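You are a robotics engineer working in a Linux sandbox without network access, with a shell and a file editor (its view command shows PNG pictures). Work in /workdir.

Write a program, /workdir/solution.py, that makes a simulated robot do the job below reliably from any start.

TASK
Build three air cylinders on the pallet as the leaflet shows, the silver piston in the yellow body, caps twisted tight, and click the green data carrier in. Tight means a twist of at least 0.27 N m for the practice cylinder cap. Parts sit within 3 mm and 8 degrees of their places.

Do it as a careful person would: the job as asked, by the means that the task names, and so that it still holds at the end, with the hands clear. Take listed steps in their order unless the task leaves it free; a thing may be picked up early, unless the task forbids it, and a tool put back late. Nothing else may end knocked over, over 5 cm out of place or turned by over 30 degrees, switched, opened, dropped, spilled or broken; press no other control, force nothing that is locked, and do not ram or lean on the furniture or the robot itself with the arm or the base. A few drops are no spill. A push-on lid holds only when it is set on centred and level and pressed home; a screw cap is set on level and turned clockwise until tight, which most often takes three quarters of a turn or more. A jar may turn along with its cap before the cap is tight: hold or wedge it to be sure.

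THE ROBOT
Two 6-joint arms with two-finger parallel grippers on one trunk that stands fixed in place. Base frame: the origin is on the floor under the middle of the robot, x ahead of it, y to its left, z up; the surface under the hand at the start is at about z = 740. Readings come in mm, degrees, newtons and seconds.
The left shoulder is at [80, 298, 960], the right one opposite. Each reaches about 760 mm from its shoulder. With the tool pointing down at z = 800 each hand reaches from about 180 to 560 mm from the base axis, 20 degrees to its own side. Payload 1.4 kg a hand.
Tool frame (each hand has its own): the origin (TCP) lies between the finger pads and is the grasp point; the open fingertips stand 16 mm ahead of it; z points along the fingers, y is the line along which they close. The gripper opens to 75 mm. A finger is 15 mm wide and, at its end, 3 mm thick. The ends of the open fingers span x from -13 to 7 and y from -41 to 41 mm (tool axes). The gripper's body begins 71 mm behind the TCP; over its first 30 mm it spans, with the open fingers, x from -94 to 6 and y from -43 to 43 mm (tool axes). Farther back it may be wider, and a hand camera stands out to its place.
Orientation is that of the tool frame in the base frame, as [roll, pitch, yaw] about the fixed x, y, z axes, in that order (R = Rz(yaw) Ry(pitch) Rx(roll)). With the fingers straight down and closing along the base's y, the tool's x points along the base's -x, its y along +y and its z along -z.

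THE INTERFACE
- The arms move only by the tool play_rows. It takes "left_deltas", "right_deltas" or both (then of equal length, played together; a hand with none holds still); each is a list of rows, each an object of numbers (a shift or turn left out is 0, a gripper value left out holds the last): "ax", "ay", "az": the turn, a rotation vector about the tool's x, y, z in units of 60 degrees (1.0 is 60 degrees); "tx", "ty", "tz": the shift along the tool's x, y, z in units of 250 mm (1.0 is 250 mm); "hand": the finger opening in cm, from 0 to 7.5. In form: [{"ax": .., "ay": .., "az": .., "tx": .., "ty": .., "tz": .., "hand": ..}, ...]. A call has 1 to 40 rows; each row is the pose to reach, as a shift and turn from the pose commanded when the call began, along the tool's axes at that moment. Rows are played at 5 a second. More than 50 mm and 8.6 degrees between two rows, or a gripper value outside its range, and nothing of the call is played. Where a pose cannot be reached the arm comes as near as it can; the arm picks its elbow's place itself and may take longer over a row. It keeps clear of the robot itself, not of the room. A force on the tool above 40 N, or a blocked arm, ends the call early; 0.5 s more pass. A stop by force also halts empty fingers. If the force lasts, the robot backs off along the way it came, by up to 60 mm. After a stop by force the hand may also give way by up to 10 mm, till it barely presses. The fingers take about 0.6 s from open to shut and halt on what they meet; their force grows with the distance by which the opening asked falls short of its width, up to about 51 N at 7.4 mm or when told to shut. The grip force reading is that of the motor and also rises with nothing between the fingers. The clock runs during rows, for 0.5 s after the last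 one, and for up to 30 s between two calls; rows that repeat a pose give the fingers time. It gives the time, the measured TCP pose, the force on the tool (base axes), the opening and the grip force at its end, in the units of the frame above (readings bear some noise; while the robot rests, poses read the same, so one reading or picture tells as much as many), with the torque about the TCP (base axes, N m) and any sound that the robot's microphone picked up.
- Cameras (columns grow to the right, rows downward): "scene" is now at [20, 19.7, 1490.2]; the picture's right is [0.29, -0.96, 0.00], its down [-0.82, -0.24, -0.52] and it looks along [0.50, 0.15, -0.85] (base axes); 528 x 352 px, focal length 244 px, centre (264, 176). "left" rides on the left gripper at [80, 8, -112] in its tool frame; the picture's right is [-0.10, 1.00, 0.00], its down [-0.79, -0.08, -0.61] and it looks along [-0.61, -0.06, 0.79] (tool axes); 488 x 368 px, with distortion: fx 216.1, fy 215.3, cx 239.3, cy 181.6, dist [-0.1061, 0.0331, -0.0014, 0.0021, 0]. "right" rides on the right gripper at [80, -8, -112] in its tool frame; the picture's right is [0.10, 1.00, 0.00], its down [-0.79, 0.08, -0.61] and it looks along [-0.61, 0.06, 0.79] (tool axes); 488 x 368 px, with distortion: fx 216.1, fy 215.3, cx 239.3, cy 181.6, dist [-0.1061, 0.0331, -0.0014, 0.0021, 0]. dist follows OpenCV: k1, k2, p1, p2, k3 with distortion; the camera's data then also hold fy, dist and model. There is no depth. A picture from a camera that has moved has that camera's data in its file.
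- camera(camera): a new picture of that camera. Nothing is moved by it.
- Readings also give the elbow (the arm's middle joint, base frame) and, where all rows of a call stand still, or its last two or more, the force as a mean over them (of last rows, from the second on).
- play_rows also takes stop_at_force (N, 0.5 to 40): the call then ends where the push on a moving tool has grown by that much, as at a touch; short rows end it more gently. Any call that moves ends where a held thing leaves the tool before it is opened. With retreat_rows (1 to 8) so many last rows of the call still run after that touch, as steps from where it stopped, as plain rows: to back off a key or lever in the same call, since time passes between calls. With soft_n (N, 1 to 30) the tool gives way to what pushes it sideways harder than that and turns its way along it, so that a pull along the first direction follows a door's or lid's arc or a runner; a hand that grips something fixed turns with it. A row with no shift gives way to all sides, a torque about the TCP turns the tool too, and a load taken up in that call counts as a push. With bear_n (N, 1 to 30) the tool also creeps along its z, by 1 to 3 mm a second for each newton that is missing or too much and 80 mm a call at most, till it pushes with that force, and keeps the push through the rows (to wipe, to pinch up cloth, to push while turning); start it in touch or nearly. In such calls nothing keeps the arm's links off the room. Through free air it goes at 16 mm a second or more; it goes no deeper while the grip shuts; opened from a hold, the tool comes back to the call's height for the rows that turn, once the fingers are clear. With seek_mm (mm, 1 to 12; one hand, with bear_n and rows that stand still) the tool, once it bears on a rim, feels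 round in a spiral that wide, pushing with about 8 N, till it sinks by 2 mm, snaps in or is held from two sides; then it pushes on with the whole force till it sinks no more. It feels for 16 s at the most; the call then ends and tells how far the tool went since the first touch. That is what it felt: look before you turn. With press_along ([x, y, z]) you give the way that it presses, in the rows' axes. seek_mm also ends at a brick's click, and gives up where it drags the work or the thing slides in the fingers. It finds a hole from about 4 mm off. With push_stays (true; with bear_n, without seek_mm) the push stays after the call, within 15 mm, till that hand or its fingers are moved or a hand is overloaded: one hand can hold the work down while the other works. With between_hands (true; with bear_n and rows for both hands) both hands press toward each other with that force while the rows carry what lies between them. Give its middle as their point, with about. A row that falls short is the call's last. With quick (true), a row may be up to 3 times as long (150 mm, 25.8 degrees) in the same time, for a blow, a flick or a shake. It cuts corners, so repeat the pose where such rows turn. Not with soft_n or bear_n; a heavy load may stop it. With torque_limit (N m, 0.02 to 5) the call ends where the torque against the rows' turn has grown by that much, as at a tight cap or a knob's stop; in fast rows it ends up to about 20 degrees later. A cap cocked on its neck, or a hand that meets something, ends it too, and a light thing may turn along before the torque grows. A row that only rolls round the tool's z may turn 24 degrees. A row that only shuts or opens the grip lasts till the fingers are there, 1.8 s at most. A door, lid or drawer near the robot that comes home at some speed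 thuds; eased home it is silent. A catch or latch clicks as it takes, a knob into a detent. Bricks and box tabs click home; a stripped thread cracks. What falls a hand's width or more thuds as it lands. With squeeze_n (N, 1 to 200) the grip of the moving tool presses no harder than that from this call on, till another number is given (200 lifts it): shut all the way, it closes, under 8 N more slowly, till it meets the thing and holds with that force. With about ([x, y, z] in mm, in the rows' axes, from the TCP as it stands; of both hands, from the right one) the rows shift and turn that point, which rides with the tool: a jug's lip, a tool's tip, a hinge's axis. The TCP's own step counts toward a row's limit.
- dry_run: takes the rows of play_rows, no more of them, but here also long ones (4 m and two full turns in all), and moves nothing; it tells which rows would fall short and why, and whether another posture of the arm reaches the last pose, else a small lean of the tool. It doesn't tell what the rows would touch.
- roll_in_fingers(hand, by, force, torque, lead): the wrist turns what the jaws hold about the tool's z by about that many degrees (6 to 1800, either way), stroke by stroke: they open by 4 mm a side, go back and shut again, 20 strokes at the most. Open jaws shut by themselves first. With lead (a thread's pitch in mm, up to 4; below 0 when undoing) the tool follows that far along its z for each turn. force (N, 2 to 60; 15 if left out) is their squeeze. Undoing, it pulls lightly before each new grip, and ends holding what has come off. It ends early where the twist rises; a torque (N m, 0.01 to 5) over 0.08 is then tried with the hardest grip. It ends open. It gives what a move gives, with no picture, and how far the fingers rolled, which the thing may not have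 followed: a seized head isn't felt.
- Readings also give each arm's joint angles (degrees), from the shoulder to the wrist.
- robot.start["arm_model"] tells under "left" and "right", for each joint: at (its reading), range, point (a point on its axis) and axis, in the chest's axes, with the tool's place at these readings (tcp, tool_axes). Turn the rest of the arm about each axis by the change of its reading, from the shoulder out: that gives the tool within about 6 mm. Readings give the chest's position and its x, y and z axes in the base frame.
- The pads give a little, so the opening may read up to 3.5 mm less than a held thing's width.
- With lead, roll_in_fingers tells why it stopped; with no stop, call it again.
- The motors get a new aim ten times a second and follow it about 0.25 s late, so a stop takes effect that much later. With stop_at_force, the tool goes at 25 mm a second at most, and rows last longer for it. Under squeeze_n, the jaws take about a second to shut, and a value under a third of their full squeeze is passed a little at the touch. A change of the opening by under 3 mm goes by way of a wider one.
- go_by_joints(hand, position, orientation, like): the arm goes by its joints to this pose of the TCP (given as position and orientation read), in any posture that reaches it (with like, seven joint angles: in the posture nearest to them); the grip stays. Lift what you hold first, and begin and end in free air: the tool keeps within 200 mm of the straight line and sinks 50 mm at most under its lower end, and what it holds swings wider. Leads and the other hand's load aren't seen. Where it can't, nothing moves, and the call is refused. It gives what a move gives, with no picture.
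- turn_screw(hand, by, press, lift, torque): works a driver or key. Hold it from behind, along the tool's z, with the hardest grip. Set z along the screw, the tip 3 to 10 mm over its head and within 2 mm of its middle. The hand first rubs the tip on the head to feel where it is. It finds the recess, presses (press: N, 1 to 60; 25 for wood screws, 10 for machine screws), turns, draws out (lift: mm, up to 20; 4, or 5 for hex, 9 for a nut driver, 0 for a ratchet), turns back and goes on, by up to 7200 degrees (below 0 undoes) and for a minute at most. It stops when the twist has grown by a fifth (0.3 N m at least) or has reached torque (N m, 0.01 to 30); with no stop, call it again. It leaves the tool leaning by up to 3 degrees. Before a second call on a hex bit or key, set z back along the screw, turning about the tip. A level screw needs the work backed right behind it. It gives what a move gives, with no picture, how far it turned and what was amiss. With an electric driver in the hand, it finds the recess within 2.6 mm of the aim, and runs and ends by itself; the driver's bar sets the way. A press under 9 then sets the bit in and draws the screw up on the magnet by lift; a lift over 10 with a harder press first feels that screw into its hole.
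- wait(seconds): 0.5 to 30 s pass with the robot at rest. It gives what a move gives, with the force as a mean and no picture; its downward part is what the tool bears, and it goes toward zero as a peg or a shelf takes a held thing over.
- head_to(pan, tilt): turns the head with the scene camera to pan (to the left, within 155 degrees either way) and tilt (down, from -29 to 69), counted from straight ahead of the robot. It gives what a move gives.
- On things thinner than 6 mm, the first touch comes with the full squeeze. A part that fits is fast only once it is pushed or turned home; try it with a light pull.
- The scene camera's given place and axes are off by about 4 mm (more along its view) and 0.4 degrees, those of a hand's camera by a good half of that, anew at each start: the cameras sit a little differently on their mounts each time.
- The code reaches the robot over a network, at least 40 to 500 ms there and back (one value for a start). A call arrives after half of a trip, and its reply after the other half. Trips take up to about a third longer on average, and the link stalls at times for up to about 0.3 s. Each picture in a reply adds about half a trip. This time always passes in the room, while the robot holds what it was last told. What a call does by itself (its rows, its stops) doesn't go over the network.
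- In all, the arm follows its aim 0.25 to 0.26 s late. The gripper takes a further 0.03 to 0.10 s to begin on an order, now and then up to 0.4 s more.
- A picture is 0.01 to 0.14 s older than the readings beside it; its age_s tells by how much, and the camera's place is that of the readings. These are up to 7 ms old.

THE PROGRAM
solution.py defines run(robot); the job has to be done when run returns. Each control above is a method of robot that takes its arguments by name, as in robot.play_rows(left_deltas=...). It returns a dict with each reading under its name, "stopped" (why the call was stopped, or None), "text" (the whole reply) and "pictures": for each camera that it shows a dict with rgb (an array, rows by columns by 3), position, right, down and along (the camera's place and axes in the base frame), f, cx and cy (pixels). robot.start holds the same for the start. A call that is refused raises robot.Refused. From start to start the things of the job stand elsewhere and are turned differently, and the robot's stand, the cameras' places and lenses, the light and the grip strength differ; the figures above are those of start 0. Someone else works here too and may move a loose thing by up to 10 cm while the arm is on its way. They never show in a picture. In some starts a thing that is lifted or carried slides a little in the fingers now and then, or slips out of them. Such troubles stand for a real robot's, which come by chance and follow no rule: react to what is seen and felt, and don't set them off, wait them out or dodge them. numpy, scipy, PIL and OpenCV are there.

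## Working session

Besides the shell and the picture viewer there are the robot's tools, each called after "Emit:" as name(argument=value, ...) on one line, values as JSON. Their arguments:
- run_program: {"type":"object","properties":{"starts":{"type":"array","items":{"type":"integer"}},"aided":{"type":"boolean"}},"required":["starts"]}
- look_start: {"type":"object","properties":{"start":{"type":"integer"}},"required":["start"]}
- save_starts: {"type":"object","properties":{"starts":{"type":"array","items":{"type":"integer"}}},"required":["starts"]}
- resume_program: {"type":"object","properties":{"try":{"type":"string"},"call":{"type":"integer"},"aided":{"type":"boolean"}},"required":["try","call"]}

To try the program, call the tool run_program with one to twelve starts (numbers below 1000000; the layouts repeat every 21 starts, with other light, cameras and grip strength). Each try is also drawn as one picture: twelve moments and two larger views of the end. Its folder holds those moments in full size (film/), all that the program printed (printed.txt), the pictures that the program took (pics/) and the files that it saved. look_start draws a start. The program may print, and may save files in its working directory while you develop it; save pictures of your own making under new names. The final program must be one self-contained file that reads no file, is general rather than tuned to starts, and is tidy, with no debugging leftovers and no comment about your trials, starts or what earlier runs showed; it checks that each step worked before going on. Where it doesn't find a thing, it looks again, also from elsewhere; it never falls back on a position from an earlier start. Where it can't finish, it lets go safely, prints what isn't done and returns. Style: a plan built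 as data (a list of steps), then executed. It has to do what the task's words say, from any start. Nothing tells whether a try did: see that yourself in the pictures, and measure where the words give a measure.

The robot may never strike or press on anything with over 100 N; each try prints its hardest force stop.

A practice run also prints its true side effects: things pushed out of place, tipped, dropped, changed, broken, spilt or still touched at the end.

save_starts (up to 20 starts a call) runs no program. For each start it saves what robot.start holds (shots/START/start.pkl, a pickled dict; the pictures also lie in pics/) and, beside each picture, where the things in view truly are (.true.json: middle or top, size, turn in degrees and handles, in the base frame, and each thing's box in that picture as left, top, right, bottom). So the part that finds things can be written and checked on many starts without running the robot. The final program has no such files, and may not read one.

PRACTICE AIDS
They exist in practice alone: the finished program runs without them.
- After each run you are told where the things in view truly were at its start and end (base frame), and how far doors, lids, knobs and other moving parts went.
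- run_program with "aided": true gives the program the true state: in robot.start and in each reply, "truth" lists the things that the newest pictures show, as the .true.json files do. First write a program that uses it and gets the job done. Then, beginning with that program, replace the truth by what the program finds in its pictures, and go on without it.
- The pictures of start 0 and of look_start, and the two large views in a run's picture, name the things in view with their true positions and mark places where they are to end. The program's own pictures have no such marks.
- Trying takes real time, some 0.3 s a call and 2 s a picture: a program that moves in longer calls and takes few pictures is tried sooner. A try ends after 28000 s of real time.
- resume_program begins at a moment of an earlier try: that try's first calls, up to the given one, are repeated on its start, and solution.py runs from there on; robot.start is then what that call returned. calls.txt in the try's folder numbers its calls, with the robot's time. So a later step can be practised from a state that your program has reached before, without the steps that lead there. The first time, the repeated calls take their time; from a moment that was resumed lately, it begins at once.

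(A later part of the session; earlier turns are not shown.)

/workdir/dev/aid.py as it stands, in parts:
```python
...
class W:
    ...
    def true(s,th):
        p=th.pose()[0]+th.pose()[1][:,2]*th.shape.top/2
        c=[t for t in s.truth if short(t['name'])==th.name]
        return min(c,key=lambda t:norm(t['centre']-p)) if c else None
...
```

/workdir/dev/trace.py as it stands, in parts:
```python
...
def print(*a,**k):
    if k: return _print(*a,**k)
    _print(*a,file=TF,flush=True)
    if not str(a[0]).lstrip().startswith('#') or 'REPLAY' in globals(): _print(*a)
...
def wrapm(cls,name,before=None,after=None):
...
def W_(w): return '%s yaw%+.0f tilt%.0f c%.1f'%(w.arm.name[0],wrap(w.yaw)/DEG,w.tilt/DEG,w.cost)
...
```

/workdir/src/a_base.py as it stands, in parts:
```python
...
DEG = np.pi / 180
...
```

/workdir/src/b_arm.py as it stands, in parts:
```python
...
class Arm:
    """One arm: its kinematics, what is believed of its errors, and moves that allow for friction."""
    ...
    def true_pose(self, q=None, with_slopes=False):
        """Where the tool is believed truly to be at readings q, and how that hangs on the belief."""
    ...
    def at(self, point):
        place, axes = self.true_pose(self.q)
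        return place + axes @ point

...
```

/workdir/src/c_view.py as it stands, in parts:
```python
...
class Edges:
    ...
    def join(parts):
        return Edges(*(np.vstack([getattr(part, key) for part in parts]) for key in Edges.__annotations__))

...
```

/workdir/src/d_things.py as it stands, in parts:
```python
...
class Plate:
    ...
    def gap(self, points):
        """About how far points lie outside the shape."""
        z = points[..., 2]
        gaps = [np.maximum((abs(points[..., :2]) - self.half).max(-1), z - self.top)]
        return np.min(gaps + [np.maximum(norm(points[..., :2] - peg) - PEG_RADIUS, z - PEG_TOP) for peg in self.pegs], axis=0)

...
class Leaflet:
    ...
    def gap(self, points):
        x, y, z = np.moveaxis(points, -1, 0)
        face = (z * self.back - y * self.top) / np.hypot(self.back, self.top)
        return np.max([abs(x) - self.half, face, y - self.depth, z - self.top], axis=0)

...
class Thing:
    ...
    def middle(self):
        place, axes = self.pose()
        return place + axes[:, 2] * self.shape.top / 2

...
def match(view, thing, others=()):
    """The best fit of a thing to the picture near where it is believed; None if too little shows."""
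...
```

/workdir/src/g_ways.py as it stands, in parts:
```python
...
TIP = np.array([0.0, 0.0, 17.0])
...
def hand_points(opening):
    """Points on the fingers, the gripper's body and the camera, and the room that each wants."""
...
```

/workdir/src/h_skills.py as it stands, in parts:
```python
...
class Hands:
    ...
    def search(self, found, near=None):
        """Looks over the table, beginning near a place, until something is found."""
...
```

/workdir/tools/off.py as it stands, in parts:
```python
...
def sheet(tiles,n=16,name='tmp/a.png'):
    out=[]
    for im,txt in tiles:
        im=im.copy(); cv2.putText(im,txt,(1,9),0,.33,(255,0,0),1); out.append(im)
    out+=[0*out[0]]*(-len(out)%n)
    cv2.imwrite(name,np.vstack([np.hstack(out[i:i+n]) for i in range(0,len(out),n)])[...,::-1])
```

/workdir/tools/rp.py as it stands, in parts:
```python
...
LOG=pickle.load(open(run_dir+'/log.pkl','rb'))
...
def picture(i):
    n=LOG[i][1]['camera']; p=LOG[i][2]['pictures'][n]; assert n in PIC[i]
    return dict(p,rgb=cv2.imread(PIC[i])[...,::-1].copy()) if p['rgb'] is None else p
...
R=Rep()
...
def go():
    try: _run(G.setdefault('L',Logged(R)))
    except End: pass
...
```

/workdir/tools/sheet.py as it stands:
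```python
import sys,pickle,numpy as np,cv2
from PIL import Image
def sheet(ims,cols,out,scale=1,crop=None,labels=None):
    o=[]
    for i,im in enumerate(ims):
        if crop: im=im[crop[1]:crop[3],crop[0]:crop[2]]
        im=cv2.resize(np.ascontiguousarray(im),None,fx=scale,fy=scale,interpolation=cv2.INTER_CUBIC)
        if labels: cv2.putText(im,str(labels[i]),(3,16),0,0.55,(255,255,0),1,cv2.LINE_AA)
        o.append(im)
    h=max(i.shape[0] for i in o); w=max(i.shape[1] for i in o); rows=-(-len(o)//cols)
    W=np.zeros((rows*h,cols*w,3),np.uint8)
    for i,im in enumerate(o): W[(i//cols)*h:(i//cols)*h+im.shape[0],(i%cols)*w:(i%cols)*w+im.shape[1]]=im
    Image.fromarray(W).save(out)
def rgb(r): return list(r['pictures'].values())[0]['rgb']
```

View /workdir/tmp/p.png

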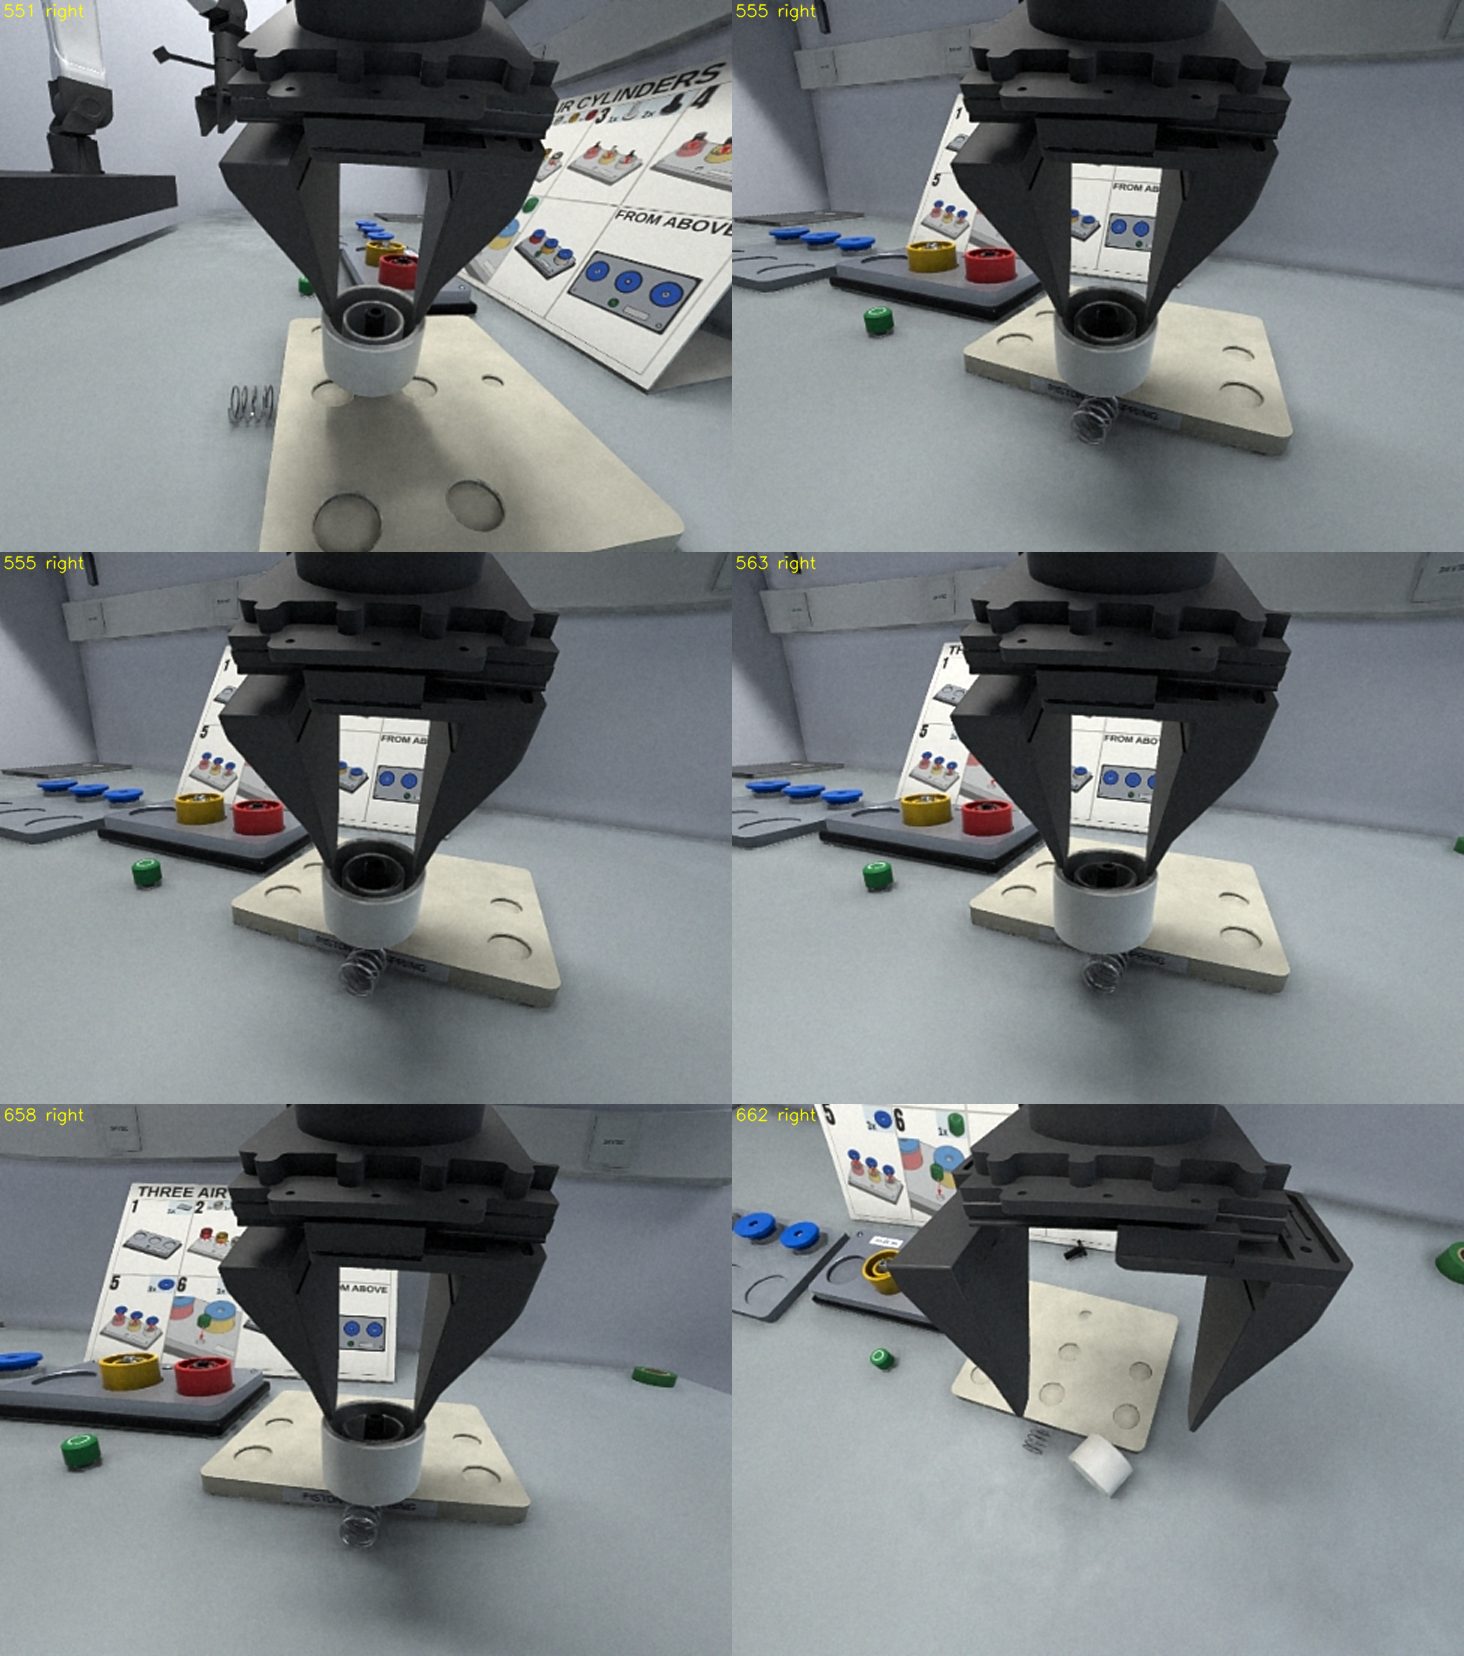

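```bash
cd /workdir && for r in runs/030* runs/032*; do grep -H -A1 -E "carry_to.*|sink carrier" $r/trace.txt 2>/dev/null | grep -E "sink carrier" | sed 's#runs/##; s#/trace.txt##' ; grep -H "heard snap" $r/trace.txt 2>/dev/null| sed 's#runs/##; s#/trace.txt##'; done | cut -c1-150; echo; python - <<'E'
import re,glob
for name in ('spring','black piston','silver piston'):
  rows=[]
  for f in sorted(glob.glob('runs/032*/trace.txt')):
    st=''
    for l in open(f):
        m=re.match(r'#\d+ drop_in .* (\w+) cpu',l)
        if m: st=m[1]
        m=re.search(r'carry_to (\w+) yaw (-?\d+) tilt (-?\d+)',l)
        if m: ct=m[1][0]+' %s %s'%(m[2],m[3])
        m=re.search(r'#(\d+) +sink %s at rim \[(.*?)\] from (\S+) to \[(.*?)\]'%name,l)
        if m: rows.append((float(m[2].split()[0]),float(m[2].split()[1]),float(m[4].split()[2]),st[0],f[14:16],ct))
  print(name)
  print('; '.join('%.1f,%.1f>%.0f%s(%s)'%r[:5] for r in sorted(rows)))
E
```

```text
032_start73:  #983   sink carrier at rim [0.2 0.2] from 4.1 to [ 0.   0.4 -0.4]
032_start73:  #1001   sink carrier at rim [ 0.6 -0.3] from 6.1 to [ 0.3 -0.  -2. ]
032_start73:  #1081   sink carrier at rim [0.3 0.4] from 4.5 to [0.5 0.5 0.2]
032_start73:  #1108   sink carrier at rim [-0.1  0.1] from 4.1 to [-1.   0.1 -1.7]
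032_start74:  #949   sink carrier at rim [0.1 0.3] from 4.2 to [-0.4 -0.3 -0.4]
032_start74:  #952 heard snap
032_start76:  #917   sink carrier at rim [ 0.2 -0.3] from 3.4 to [ 0.4 -0.6 -0.2]
032_start76:  #921 heard snap
032_start77:  #911   sink carrier at rim [0.3 0.1] from 7.9 to [ 0.3 -0.2  0.6]
032_start77:  #936   sink carrier at rim [ 0.  -0.3] from 4.4 to [ 0.5 -0.3 -0.4]
032_start77:  #1011   sink carrier at rim [ 0.5 -0.1] from 5.0 to [ 1.1 -1.   0.9]
032_start77:  #1031   sink carrier at rim [ 0.4 -0.3] from 6.7 to [ 0.6 -0.3  1.2]

spring
-0.9,-0.2>-8y(78); -0.6,-0.1>6y(75); -0.4,-0.5>-3w(76); -0.3,-0.4>-4y(76); -0.3,-0.1>-5w(77); -0.2,-0.7>7y(69); -0.2,0.3>-5y(76); -0.1,-0.3>-2w(69); -0.1,0.3>-7r(77); 0.0,0.4>5r(73); 0.1,-1.1>-7y(74); 0.1,-0.3>-7y(73); 0.2,-1.2>-9r(76); 0.2,-0.5>-6r(75); 0.2,0.0>7y(69); 0.2,0.2>6y(75); 0.3,-0.3>-7r(78); 0.3,1.0>6r(69); 0.4,-0.3>5y(78); 0.5,-0.0>-4w(77); 0.5,0.1>4r(74); 0.5,0.3>-6w(73); 0.6,-0.5>-7w(74); 0.6,-0.3>5r(74); 0.6,0.2>6y(75); 0.6,0.7>-4w(77); 0.6,1.2>5r(69); 0.7,-0.8>4w(76); 0.7,-0.1>5r(73); 0.9,-0.9>7y(69); 0.9,-0.2>4y(76); 1.0,-0.6>-3w(76); 1.0,0.1>-8y(77); 1.2,0.1>5r(69); 1.4,-0.5>5r(73); 1.4,0.3>4r(74); 1.6,0.1>5y(78)
black piston
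-0.2,0.0>-8r(79); -0.1,-0.3>-11r(73); 0.0,-0.4>-10r(75); 0.0,0.6>-9w(73); 0.1,0.5>-10r(76); 0.3,0.1>-9r(77); 0.3,0.6>-7w(74); 0.4,-0.2>-7r(70); 0.5,-0.4>-7w(75); 0.5,-0.1>-6r(74); 0.5,0.1>-8w(77); 0.7,0.7>-6w(79); 0.8,-0.3>-6w(69); 0.9,0.1>-8w(76); 0.9,0.7>-5r(69); 1.1,-0.3>0w(78); 1.1,0.2>-6r(78); 1.3,1.0>-10r(72); 2.4,0.6>-11w(78)
silver piston
-0.2,-0.3>-3y(69); 0.2,-0.6>-3y(77); 0.4,0.0>-7y(73); 0.4,0.5>-7y(78); 0.4,0.7>-4y(69); 0.5,-0.1>-6y(76); 0.5,-0.0>-10y(75); 0.6,0.3>-9y(79); 0.7,-0.5>-8y(74); 0.7,-0.3>-11y(70); 1.2,0.1>-7y(77); 2.0,0.1>-4y(69)
```

```bash
cd /workdir && cut -c1-200 runs/032_start79/trace.txt | awk '/drop_in black piston red/{p=1} p' | head -40
```

```text
#164 drop_in black piston red cpu 53
  #169 NOT tracked spring  none true [588.0, -293.0] z[740.0, 760.0] tilt 0 yaw 158.0 est-true [ -0.2 274.2   0. ]
  #170 take black piston [495.9 156.8 753.5] l yaw-18 tilt5 c0.2 lean 0
  #190   held [-3.3 -0.  27.7] w 8.5 q0.88 n90 s4 [ 0.6  0.6 -1. ] true [492.0, 159.0] z[806.0, 834.0] tilt 1 yaw 57.0 est-true [ 0.7 -0.7 -0.6]
  #194 carry_to left yaw -40 tilt 4
  #200   sink black piston at rim [-0.2  0. ] from 7.8 to [-3.2  0.1 -7.8]
  #204   pinch 0.0
#207 drop_in silver piston yellow cpu 57
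  #211 NOT tracked black piston  none true [621.0, -168.0] z[740.0, 768.0] tilt 0 yaw -173.0 est-true [-2.7 -0.3 -0.5]
  #211 NOT tracked spring  none true [389.0, -81.0] z[740.0, 760.0] tilt 0 yaw 133.0 est-true [ 0.2 -0.4  0. ]
  #212 take silver piston [ 438.4 -301.5  753.5] r yaw-0 tilt5 c0.1 lean 0
  #225   held [ 0.6 -0.  32.6] w 8.2 q0.91 n214 s0 [-0.1  0.3 -0. ] true [438.0, -301.0] z[805.0, 833.0] tilt 1 yaw -126.0 est-true [-0.5 -0.3 -0.6]
  #229 carry_to right yaw 43 tilt 3
  #237   sink silver piston at rim [0.6 0.3] from 9.0 to [-2.5  0.5 -9. ]
  #245   pinch 0.3
#248 drop_in black piston white cpu 62
  #252 NOT tracked spring  none true [588.0, -293.0] z[740.0, 760.0] tilt 0 yaw 158.0 est-true [-0.8 -0.7  0. ]
  #253 take black piston [ 620.1 -169.7  753.5] r yaw+13 tilt30 c2.7 lean 0
  #267   held [ 8.7  0.  30.6] w 8.5 q0.90 n50 s1 [-0.   0.1 -0.6] true [618.0, -168.0] z[801.0, 829.0] tilt 1 yaw -174.0 est-true [ 0.6 -1.4 -0.4]
  #272 carry_to right yaw 38 tilt 29
  #293   sink black piston at rim [0.7 0.7] from 9.2 to [-1.4  0.6 -6.4]
  #297   pinch 0.0
#300 drop_in spring red cpu 66
  #304 take spring [588.4 -19.7 750. ] r yaw+28 tilt30 c4.6 lean 0
  #323   held [ 7.3  0.  25.1] w 19.1 q0.78 n26 s4 [ 0.  -1.3  0.4] true [586.0, -20.0] z[802.0, 823.0] tilt 1 yaw 121.0 est-true [ 0.3 -2.  -0.7]
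  #327 find_fixture shell board True [507.7 329.5 740. ]
  #327 NOT tracked red body  q0.29 n140 s1 [-2.1  0.9  0.3] true [365.0, 40.0] z[760.0, 804.0] tilt 13 yaw 22.0 est-true [-3.3  2.3 -5.1]
  #330 NOT tracked carrier  none true [571.0, 144.0] z[740.0, 759.0] tilt 0 yaw -125.0 est-true [ 0.6 -3.6  0. ]
  #333 NOT tracked red body  q0.27 n138 s4 [-2.1  0.7  1.7] true [365.0, 40.0] z[760.0, 804.0] tilt 13 yaw 22.0 est-true [-2.9  2.  -5. ]
  #336 NOT tracked carrier  none true [571.0, 144.0] z[740.0, 759.0] tilt 0 yaw -125.0 est-true [ 0.6 -3.6  0. ]
  #339 NOT tracked red body  q0.28 n138 s5 [-2.3  0.9  2.3] true [365.0, 40.0] z[760.0, 804.0] tilt 13 yaw 22.0 est-true [-3.2  1.9 -5. ]
  #342 NOT tracked carrier  none true [571.0, 144.0] z[740.0, 759.0] tilt 0 yaw -125.0 est-true [ 0.6 -3.6  0. ]
  #345 NOT tracked red body  q0.30 n140 s6 [-3.8  3.1  2.9] true [365.0, 40.0] z[760.0, 804.0] tilt 13 yaw 22.0 est-true [-3.1  1.8 -5. ]
  #348 NOT tracked carrier  none true [571.0, 144.0] z[740.0, 759.0] tilt 0 yaw -125.0 est-true [ 0.6 -3.6  0. ]
drop_in spring red - the red body does not show
#348 drop_in spring red cpu 84
  #351 NOT tracked red body  q0.28 n138 s3 [-2.2  0.7  1.5] true [365.0, 40.0] z[760.0, 804.0] tilt 13 yaw 22.0 est-true [-2.8  2.2 -5. ]
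  #357 NOT tracked red body  q0.29 n138 s16 [-3.4  1.7  5.5] true [365.0, 40.0] z[760.0, 804.0] tilt 13 yaw 22.0 est-true [-2.8  2.2 -5. ]
  #363 NOT tracked red body  q0.29 n138 s15 [-3.4  1.6  5. ] true [365.0, 40.0] z[760.0, 804.0] tilt 13 yaw 22.0 est-true [-2.9  2.1 -5. ]
  #369 NOT tracked red body  q0.29 n138 s4 [-2.   0.8  2.1] true [365.0, 40.0] z[760.0, 804.0] tilt 13 yaw 22.0 est-true [-3.   2.1 -5. ]
```

```bash
cd /workdir && cut -c1-200 runs/032_start72/trace.txt | awk '/drop_in silver/{p=1} p' | head -24; echo; cut -c1-200 runs/032_start75/trace.txt | awk '/drop_in spring white/{p=1} p' | head -24
```

```text
#226 drop_in silver piston yellow cpu 83
  #237 NOT tracked cap  none true [561.0, 334.0] z[762.0, 774.0] tilt 0 yaw -89.0 est-true [ 4.3 -2.1  0. ]
  #240 NOT tracked cap  none true [562.0, 258.0] z[762.0, 774.0] tilt 0 yaw -89.0 est-true [ 2.4 -0.8  0. ]
drop_in silver piston yellow - the right arm stopped in row 4 (right hand): the arm was blocked; the commanded pose is now the measured one
#251 drop_in silver piston yellow cpu 94
  #253 NOT tracked spring  q0.41 n40 s13 [-10.8   3.1  10. ] true [612.0, -195.0] z[740.0, 760.0] tilt 0 yaw 4.0 est-true [-25.1  -1.4  14. ]
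  #253 NOT tracked black piston  q0.49 n44 s13 [-1.1  4.9 14.2] true [612.0, -57.0] z[740.0, 768.0] tilt 0 yaw -90.0 est-true [-25.3 -33.   13.5]
  #254 take silver piston [ 610.6 -164.   753.5] r yaw-1 tilt30 c6.5 lean 0
  #256 NOT tracked silver piston  q0.23 n52 s4 [1.3 0.5 0.9] true [632.0, -158.0] z[740.0, 768.0] tilt 0 yaw -6.0 est-true [-21.4  -6.   -0.5]
drop_in silver piston yellow - the silver piston is not where it was
#260 look_around cpu 98
  #272 NOT tracked cap  none true [561.0, 334.0] z[762.0, 774.0] tilt 0 yaw -89.0 est-true [ 2.6 -0.9  0. ]
  #312 survey [('cap', (563, 336), 7.8), ('cap', (561, 411), 7.1), ('cap', (565, 258), 7.1), ('carrier', (394, -74), 5.1), ('spring', (615, -195), 4.7), ('spring', (580, -284), 4.2), ('black piston', 
#312 drop_in silver piston yellow cpu 120
  #315 NOT tracked spring  none true [612.0, -195.0] z[740.0, 760.0] tilt 0 yaw 4.0 est-true [2.7 0.1 0. ]
  #315 NOT tracked black piston  none true [612.0, -57.0] z[740.0, 768.0] tilt 0 yaw -90.0 est-true [ 2.5 -0.9 -0.5]
  #320 NOT tracked spring  q0.57 n22 s29 [-18.5  11.5   6.3] true [612.0, -195.0] z[740.0, 760.0] tilt 0 yaw 4.0 est-true [-34.2  45.5  14. ]
  #323 NOT tracked spring  none true [612.0, -195.0] z[740.0, 760.0] tilt 0 yaw 4.0 est-true [ 2.5 -0.6  0. ]
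  #323 NOT tracked black piston  none true [612.0, -57.0] z[740.0, 768.0] tilt 0 yaw -90.0 est-true [ 2.5 -0.9 -0.5]
  #324 take silver piston [384.9 -32.3 747.8] r yaw+30 tilt10 c3.5 lean 105
  #330 NOT tracked silver piston  q0.40 n36 s1 [-0.1  0.3  0.2] true [632.0, -158.0] z[740.0, 768.0] tilt 0 yaw -6.0 est-true [-246.8  125.4   -6.2]
drop_in silver piston yellow - the fingers shut to 19 mm, which is not the part's width
#337 drop_in silver piston yellow cpu 126
  #344 NOT tracked cap  none true [561.0, 334.0] z[762.0, 774.0] tilt 0 yaw -89.0 est-true [1.9 1.7 0. ]

#446 drop_in spring white cpu 87
  #467 NOT tracked cap  none true [583.0, 304.0] z[762.0, 774.0] tilt 0 yaw -91.0 est-true [-1.7 -1.5  0. ]
  #495 NOT tracked cap  none true [585.0, 456.0] z[762.0, 774.0] tilt 0 yaw -91.0 est-true [-0.6 -1.4  0. ]
  #528 NOT tracked cap  none true [583.0, 304.0] z[762.0, 774.0] tilt 0 yaw -91.0 est-true [-1.5 -1.7  0. ]
  #545 NOT tracked cap  none true [583.0, 304.0] z[762.0, 774.0] tilt 0 yaw -91.0 est-true [-1.7 -1.5  0. ]
  #556 NOT tracked cap  none true [585.0, 456.0] z[762.0, 774.0] tilt 0 yaw -91.0 est-true [-0.8 -0.9  0. ]
  #588 NOT tracked cap  none true [583.0, 304.0] z[762.0, 774.0] tilt 0 yaw -91.0 est-true [-1.8 -1.5  0. ]
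  #605 NOT tracked cap  none true [583.0, 304.0] z[762.0, 774.0] tilt 0 yaw -91.0 est-true [-1.6 -1.6  0. ]
  #616 NOT tracked cap  none true [585.0, 456.0] z[762.0, 774.0] tilt 0 yaw -91.0 est-true [-0.7 -1.4  0. ]
  #619 NOT tracked cap  none true [584.0, 380.0] z[762.0, 774.0] tilt 0 yaw -91.0 est-true [-2.  -0.8  0. ]
  #631 take spring [647.8  43.3 750. ] l yaw-9 tilt40 c11.9 lean 0
  #633 NOT tracked spring  none no truth
drop_in spring white - the spring is not where it was
#637 drop_in spring white cpu 125
  #640 NOT tracked cap  none true [585.0, 456.0] z[762.0, 774.0] tilt 0 yaw -91.0 est-true [-1.1 -1.6  0. ]
  #643 NOT tracked cap  none true [583.0, 304.0] z[762.0, 774.0] tilt 0 yaw -91.0 est-true [-1.6 -1.6  0. ]
  #646 NOT tracked cap  none true [583.0, 304.0] z[762.0, 774.0] tilt 0 yaw -91.0 est-true [-1.6 -1.6  0. ]
  #661 NOT tracked cap  none true [584.0, 380.0] z[762.0, 774.0] tilt 0 yaw -91.0 est-true [-1.3 -1.6  0. ]
  #691 take spring [647.6  42.5 750. ] l yaw-9 tilt40 c11.9 lean 0
  #693 NOT tracked spring  none true [572.0, 140.0] z[770.0, 791.0] tilt 0 yaw -160.0 est-true [ 75.7 -97.4 -31. ]
drop_in spring white - the spring is not where it was
#697 look_around cpu 137
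  #749 survey [('cap', (583, 378), 7.4), ('cap', (581, 302), 4.9), ('cap', (584, 455), 4.8), ('carrier', (634, -156), 0.7), ('spring', (642, 36), 2.2, 'LYING')]
#749 drop_in spring white cpu 151
```

```bash
cd /workdir && export OPENBLAS_NUM_THREADS=1; cat > tmp/p1.py <<'E'
AT=eval(os.environ['AT'])
ims=[];lab=[]
for i in AT:
    while LOG[i][0]!='camera': i-=1
    im=picture(i)['rgb']
    if LOG[i][1]['camera']!='scene': im=im[::-1,::-1]
    ims.append(im); lab.append('%d %s'%(i,LOG[i][1]['camera']))
sheet(ims,3,os.environ.get('OUT','p')+'.png',scale=1,labels=lab)
E
OUT=p79 AT=[199,207,229,248,272,300,304,323,327] python tools/rp.py 032_start79 tmp/p1.py; OUT=p72 AT=[240,243,246,253,256,315] python tools/rp.py 032_start72 tmp/p1.py;  OUT=p75 AT=[450,455,467,626,630,633] python tools/rp.py 032_start75 tmp/p1.py
```

```text
(no output)
```

View /workdir/tmp/p79.png

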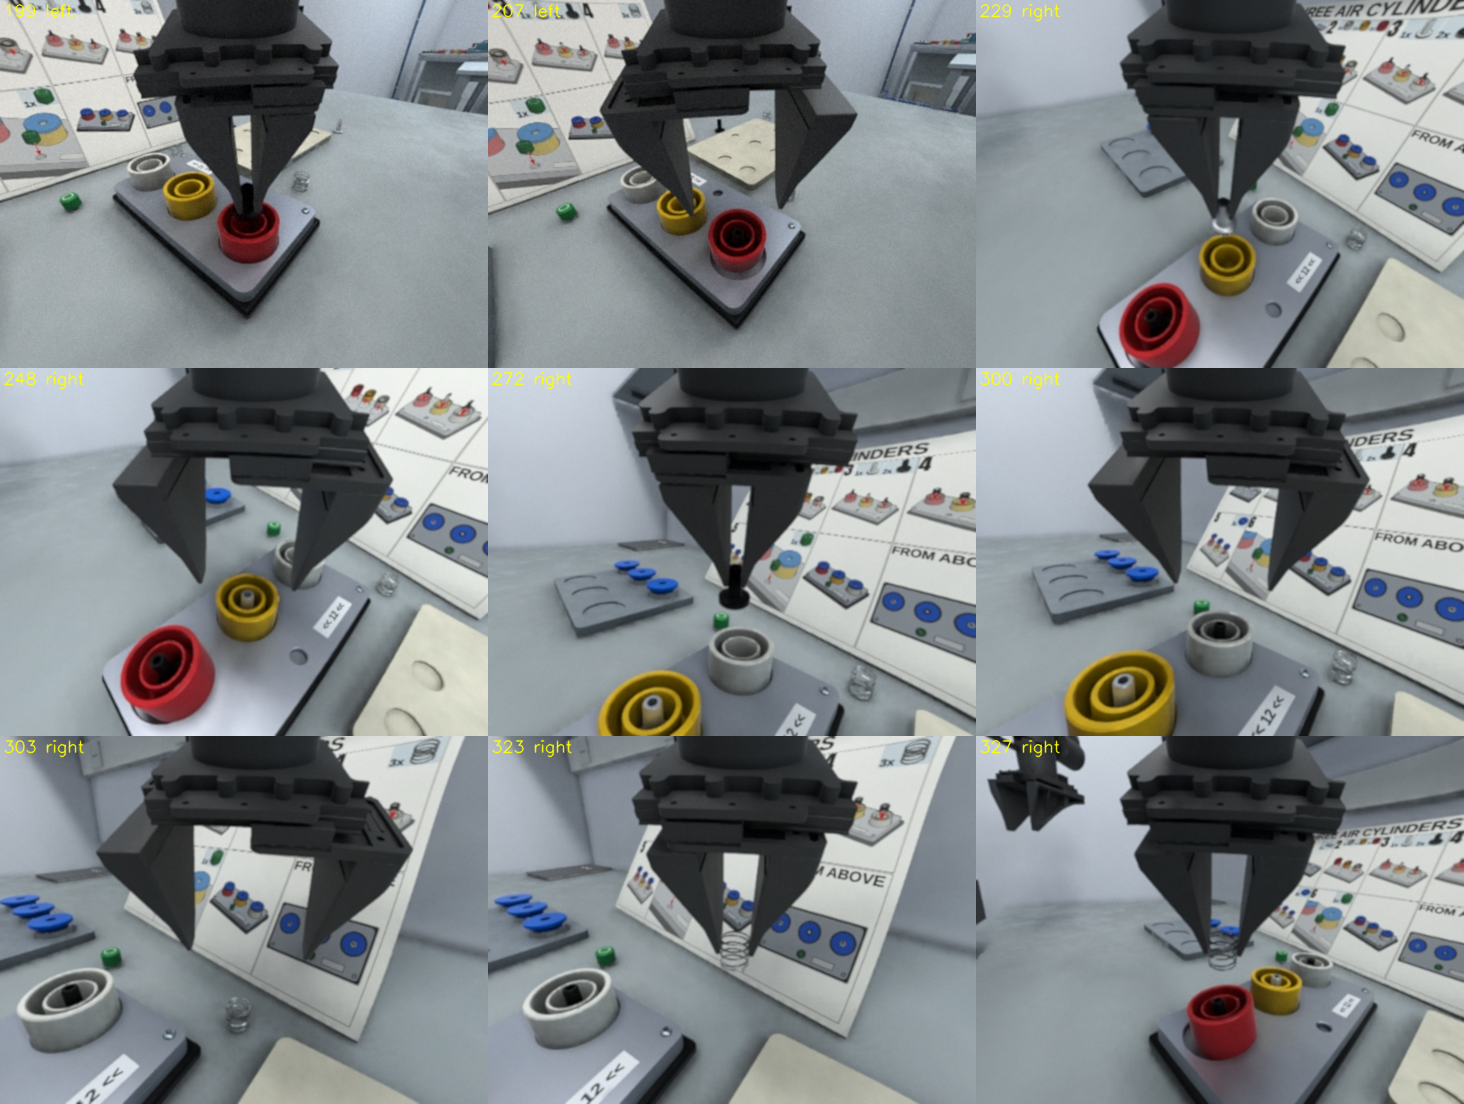

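View /workdir/tmp/p72.png

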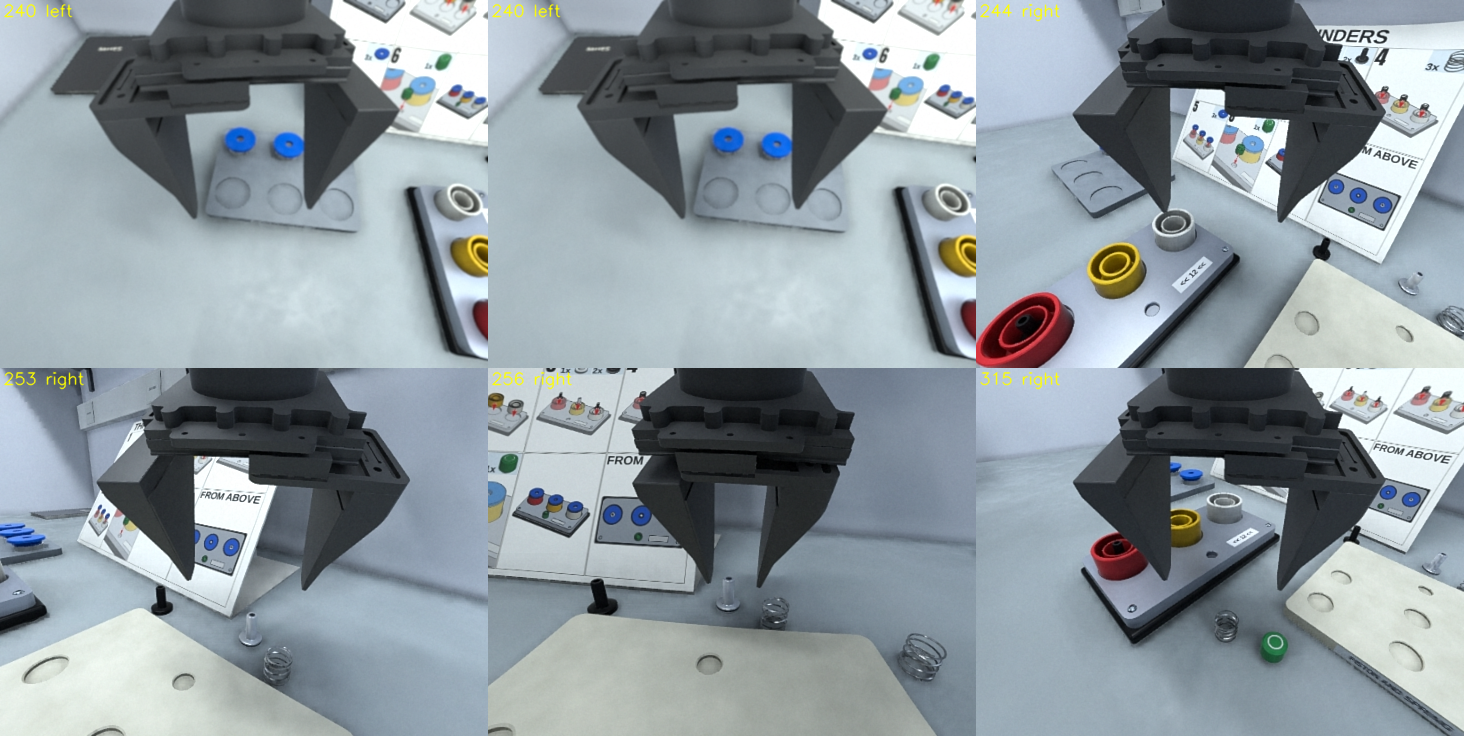

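View /workdir/tmp/p75.png

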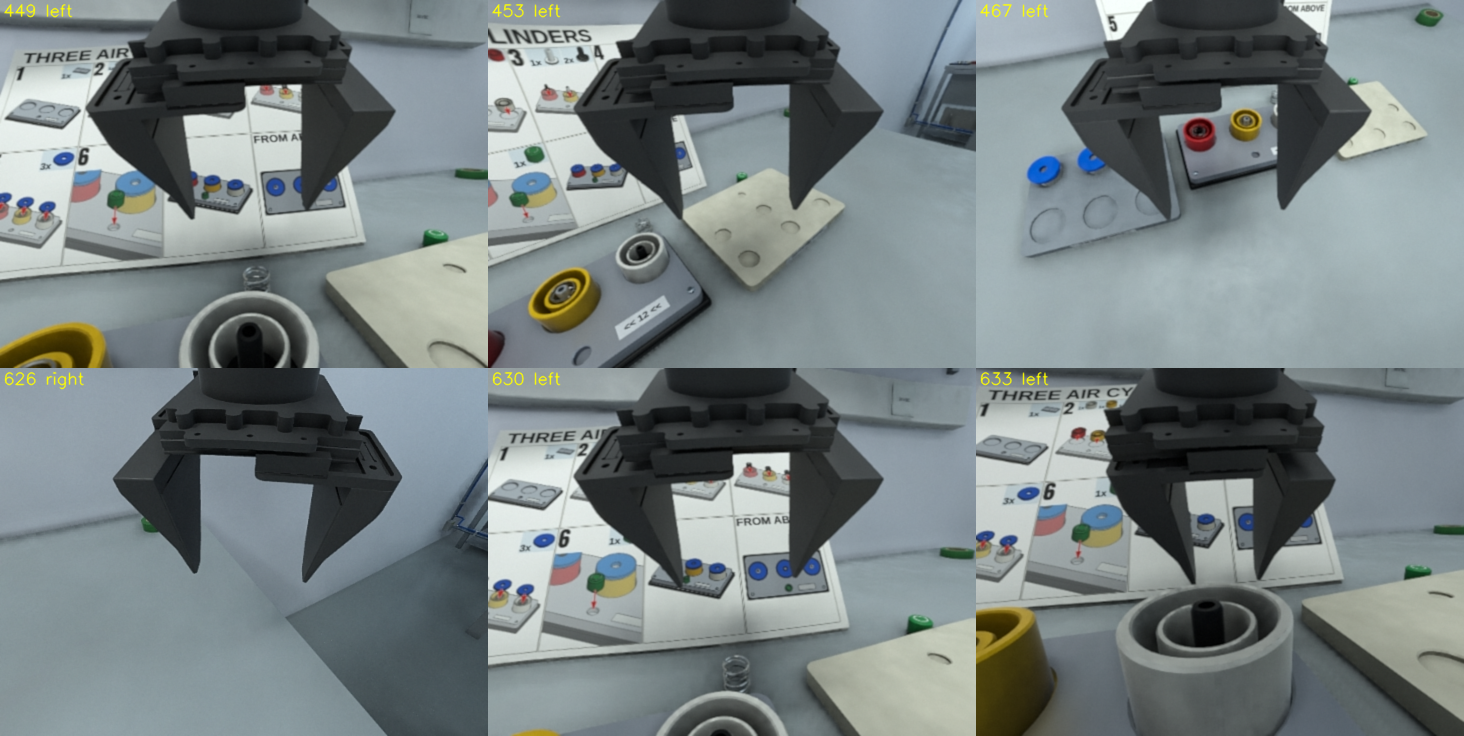

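```bash
cd /workdir && grep -h -E "thud|SLID|left the|slip|stopped" runs/03[0-2]*/trace.txt | cut -c1-200 | head -40; ls shots | wc -l; ls shots | head -50 | tr '\n' ' '; python - <<'E'
import json,glob,collections
c=collections.Counter()
for d in sorted(glob.glob('shots/*')):
    f=glob.glob(d+'/pics/*scene*.true.json')
    if not f: continue
    T=json.load(open(f[0]))
    T=T if isinstance(T,list) else T.get('things',T)
    for t in T:
        c[(t['name'],t['foot_top_z'][0],t['tilt'])]+=1
for k in sorted(c): print(k,c[k])
E
```

```text
  #725   SLID spring [10.7 -0.1  8.2] q0.65 n31 s11 [  0.9 -13.5   0. ] true [613.0, 103.0] z[836.0, 861.0] tilt 11 yaw 23.0 est-true [ -2.7   2.6 -12.1]
  #148   SLID white body [3.  0.1 3.7] q0.65 n136 s2 [-0.2 -4.6  1.1] true [592.0, 527.0] z[795.0, 826.0] tilt 1 yaw -102.0 est-true [-3.7  5.5 -0.5]
drop_in silver piston yellow - the right arm stopped in row 4 (right hand): the arm was blocked; the commanded pose is now the measured one
drop_in silver piston yellow - the right arm stopped in row 3 (right hand): the arm was blocked; the commanded pose is now the measured one
  #391   SLID spring [-1.5 -0.1 -0.5] q0.71 n20 s7 [0.  1.7 0.6] true [573.0, 144.0] z[828.0, 851.0] tilt 9 yaw 168.0 est-true [-3.2 -1.1  0.9]
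drop_in spring white - the right arm stopped in row 4 (right hand): the force on the tool passed its limit at 40 N (the readings are from after the stop); the commanded pose is now the measured one
  #660 heard thud, thud
21
0 1 10 11 12 13 14 15 16 17 18 19 2 20 3 4 5 6 7 8 9 ('black practice piston', 740.0, 0) 41
('cylinder shell board', 740.0, 0) 21
('data carrier', 740.0, 0) 20
('piston and spring board', 740.0, 0) 16
('practice cylinder cap', 762.0, 0) 63
('practice pallet', 740.0, 0) 21
('practice spring', 736.0, 90) 2
('practice spring', 738.0, 90) 2
('practice spring', 740.0, 0) 51
('red practice cylinder body', 740.0, 0) 20
('red practice cylinder body', 751.0, 0) 1
('silver practice piston', 740.0, 0) 18
('white practice cylinder body', 740.0, 0) 20
('white practice cylinder body', 751.0, 0) 1
('yellow practice cylinder body', 740.0, 0) 21
```

```bash
cd /workdir && export OPENBLAS_NUM_THREADS=1; cat > tmp/h6.py <<'E'
A,B=eval(os.environ['AT'])
S={}
def hv(h,p,w):
    S['w']=h.world
    if R.i>=A: print('hover',p.name,p.middle(),W_(w),file=sys.stderr)
wrapm(Hands,'hover',hv)
def cl(r,a,*x,**k): pass
_call=Arm.call
def call(a,control,**k):
    r=_call(a,control,**k)
    if R.i>=A and 'w' in S:
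        pl,ax=a.true_pose(); pts=hand_points(a.width)[0]@ax.T+pl
        gaps={t.name:round(float(t.gap(pts).min())) for t in S['w'].things if not t.holder and t.gap(pts).min()<20}
        print(R.i,a.name[0],control,len(k.get(a.name+'_deltas',[])),'tip',a.at(TIP),'q',a.q/DEG,'lead',(a.aim-a.q)/DEG,'F',r[a.name+'_contact_force'],gaps,r['stopped'],file=sys.stderr)
    return r
Arm.call=call
R.stop=B
import io,contextlib
with contextlib.redirect_stdout(io.StringIO()): go()
E
AT=240,256 python tools/rp.py 032_start72 tmp/h6.py 2>&1 | cut -c1-260
```

```text
241 l play_rows 7 tip [232.1 496.4 945.6] q [-46.    3.3 104.6  71.   90.5  -5.5] lead [ 34.4  37.3 -41.1  17.    0.3   5. ] F [4.5, 3.2, 2.3] {} None
242 r play_rows 18 tip [481.1  -0.5 866.8] q [34.4 58.7 38.7 68.8 89.3 -3.2] lead [-80.3 -55.9  66.6   3.4  -0.1  -2.9] F [-8.2, -5.4, -0.9] {} None
243 r play_rows 2 tip [481.3  -2.3 866.8] q [34.4 57.8 40.5 67.7 89.8 -3.1] lead [-0.1  2.1 -1.8 -0.7 -0.9  0.7] F [4.0, 3.2, -0.2] {} None
hover silver piston [ 634.7 -159.1  753.5] r yaw+14 tilt30 c6.0
245 r play_rows 7 tip [ 639.1 -161.7  849. ] q [13.1 68.1 28.4 55.2 90.5 -2.3] lead [ 20.8 -11.   12.1  11.7   0.2  -0. ] F [2.7, -0.3, 3.5] {} None
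246 r play_rows 3 tip [ 635.8 -161.9  803. ] q [13.1 74.9 24.  56.2 90.2 -2.4] lead [ 0.2 -4.9  5.1 -2.   0.9  0.7] F [1.4, -0.5, 1.8] {} None
hover silver piston [ 614.8 -162.9  747.8] r yaw+30 tilt35 c5.9
248 r play_rows 4 tip [ 618.  -159.4  829.6] q [ 11.8  52.9  64.4  30.3  80.2 -17.2] lead [  1.8  21.2 -38.   22.8   9.3  14.3] F [-12.8, -2.8, 0.0] {} stopped in row 4 (right hand): the arm was blocked; the commanded pose is now the measured one
249 r play_rows 2 tip [ 614.  -160.4  822.6] q [ 11.8  53.4  64.4  31.   80.3 -17.2] lead [-0.  -0.6 -0.  -0.7 -0.  -0. ] F [-13.6, -2.2, -0.3] {} None
250 r play_rows 5 tip [ 584.3 -171.3  824.5] q [ 11.3  49.1  70.1  34.   80.1 -17.7] lead [ 0.5  3.7 -5.7 -3.7  0.1  0.5] F [0.2, 1.6, -3.5] {} None
251 r go_by_joints 0 tip [ 583.8 -171.7  824.2] q [ 11.4  49.2  70.1  34.2  80.2 -17.7] lead [-0.5 -4.   1.1 -1.1 -1.1 -0.7] F [-0.2, -0.2, -1.2] {} None
hover silver piston [ 614.8 -162.9  747.8] r yaw+30 tilt35 c5.9
252 r play_rows 3 tip [ 613.1 -164.8  808.2] q [ 11.6  56.5  60.9  34.   80.1 -17.5] lead [-0.3 -7.6  9.2 -0.2 -0.  -0.2] F [-12.1, -2.0, 0.8] {} None
hover silver piston [ 610.6 -164.   753.5] r yaw-1 tilt30 c6.5
254 r play_rows 7 tip [ 613.5 -164.7  813.2] q [15.  60.  51.7 42.9 97.7 11.6] lead [ -3.2  -2.2   8.1 -10.5 -18.6 -28.4] F [-13.0, -4.2, 1.0] {} None
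255 r play_rows 4 tip [ 611.6 -165.5  777.1] q [15.1 62.4 55.1 37.7 98.3 12. ] lead [ 0.4 -0.3 -5.6  7.6  0.9  0.7] F [1.3, -0.4, 3.6] {'piston board': 19, 'silver piston': 9, 'spring': 17} None
```

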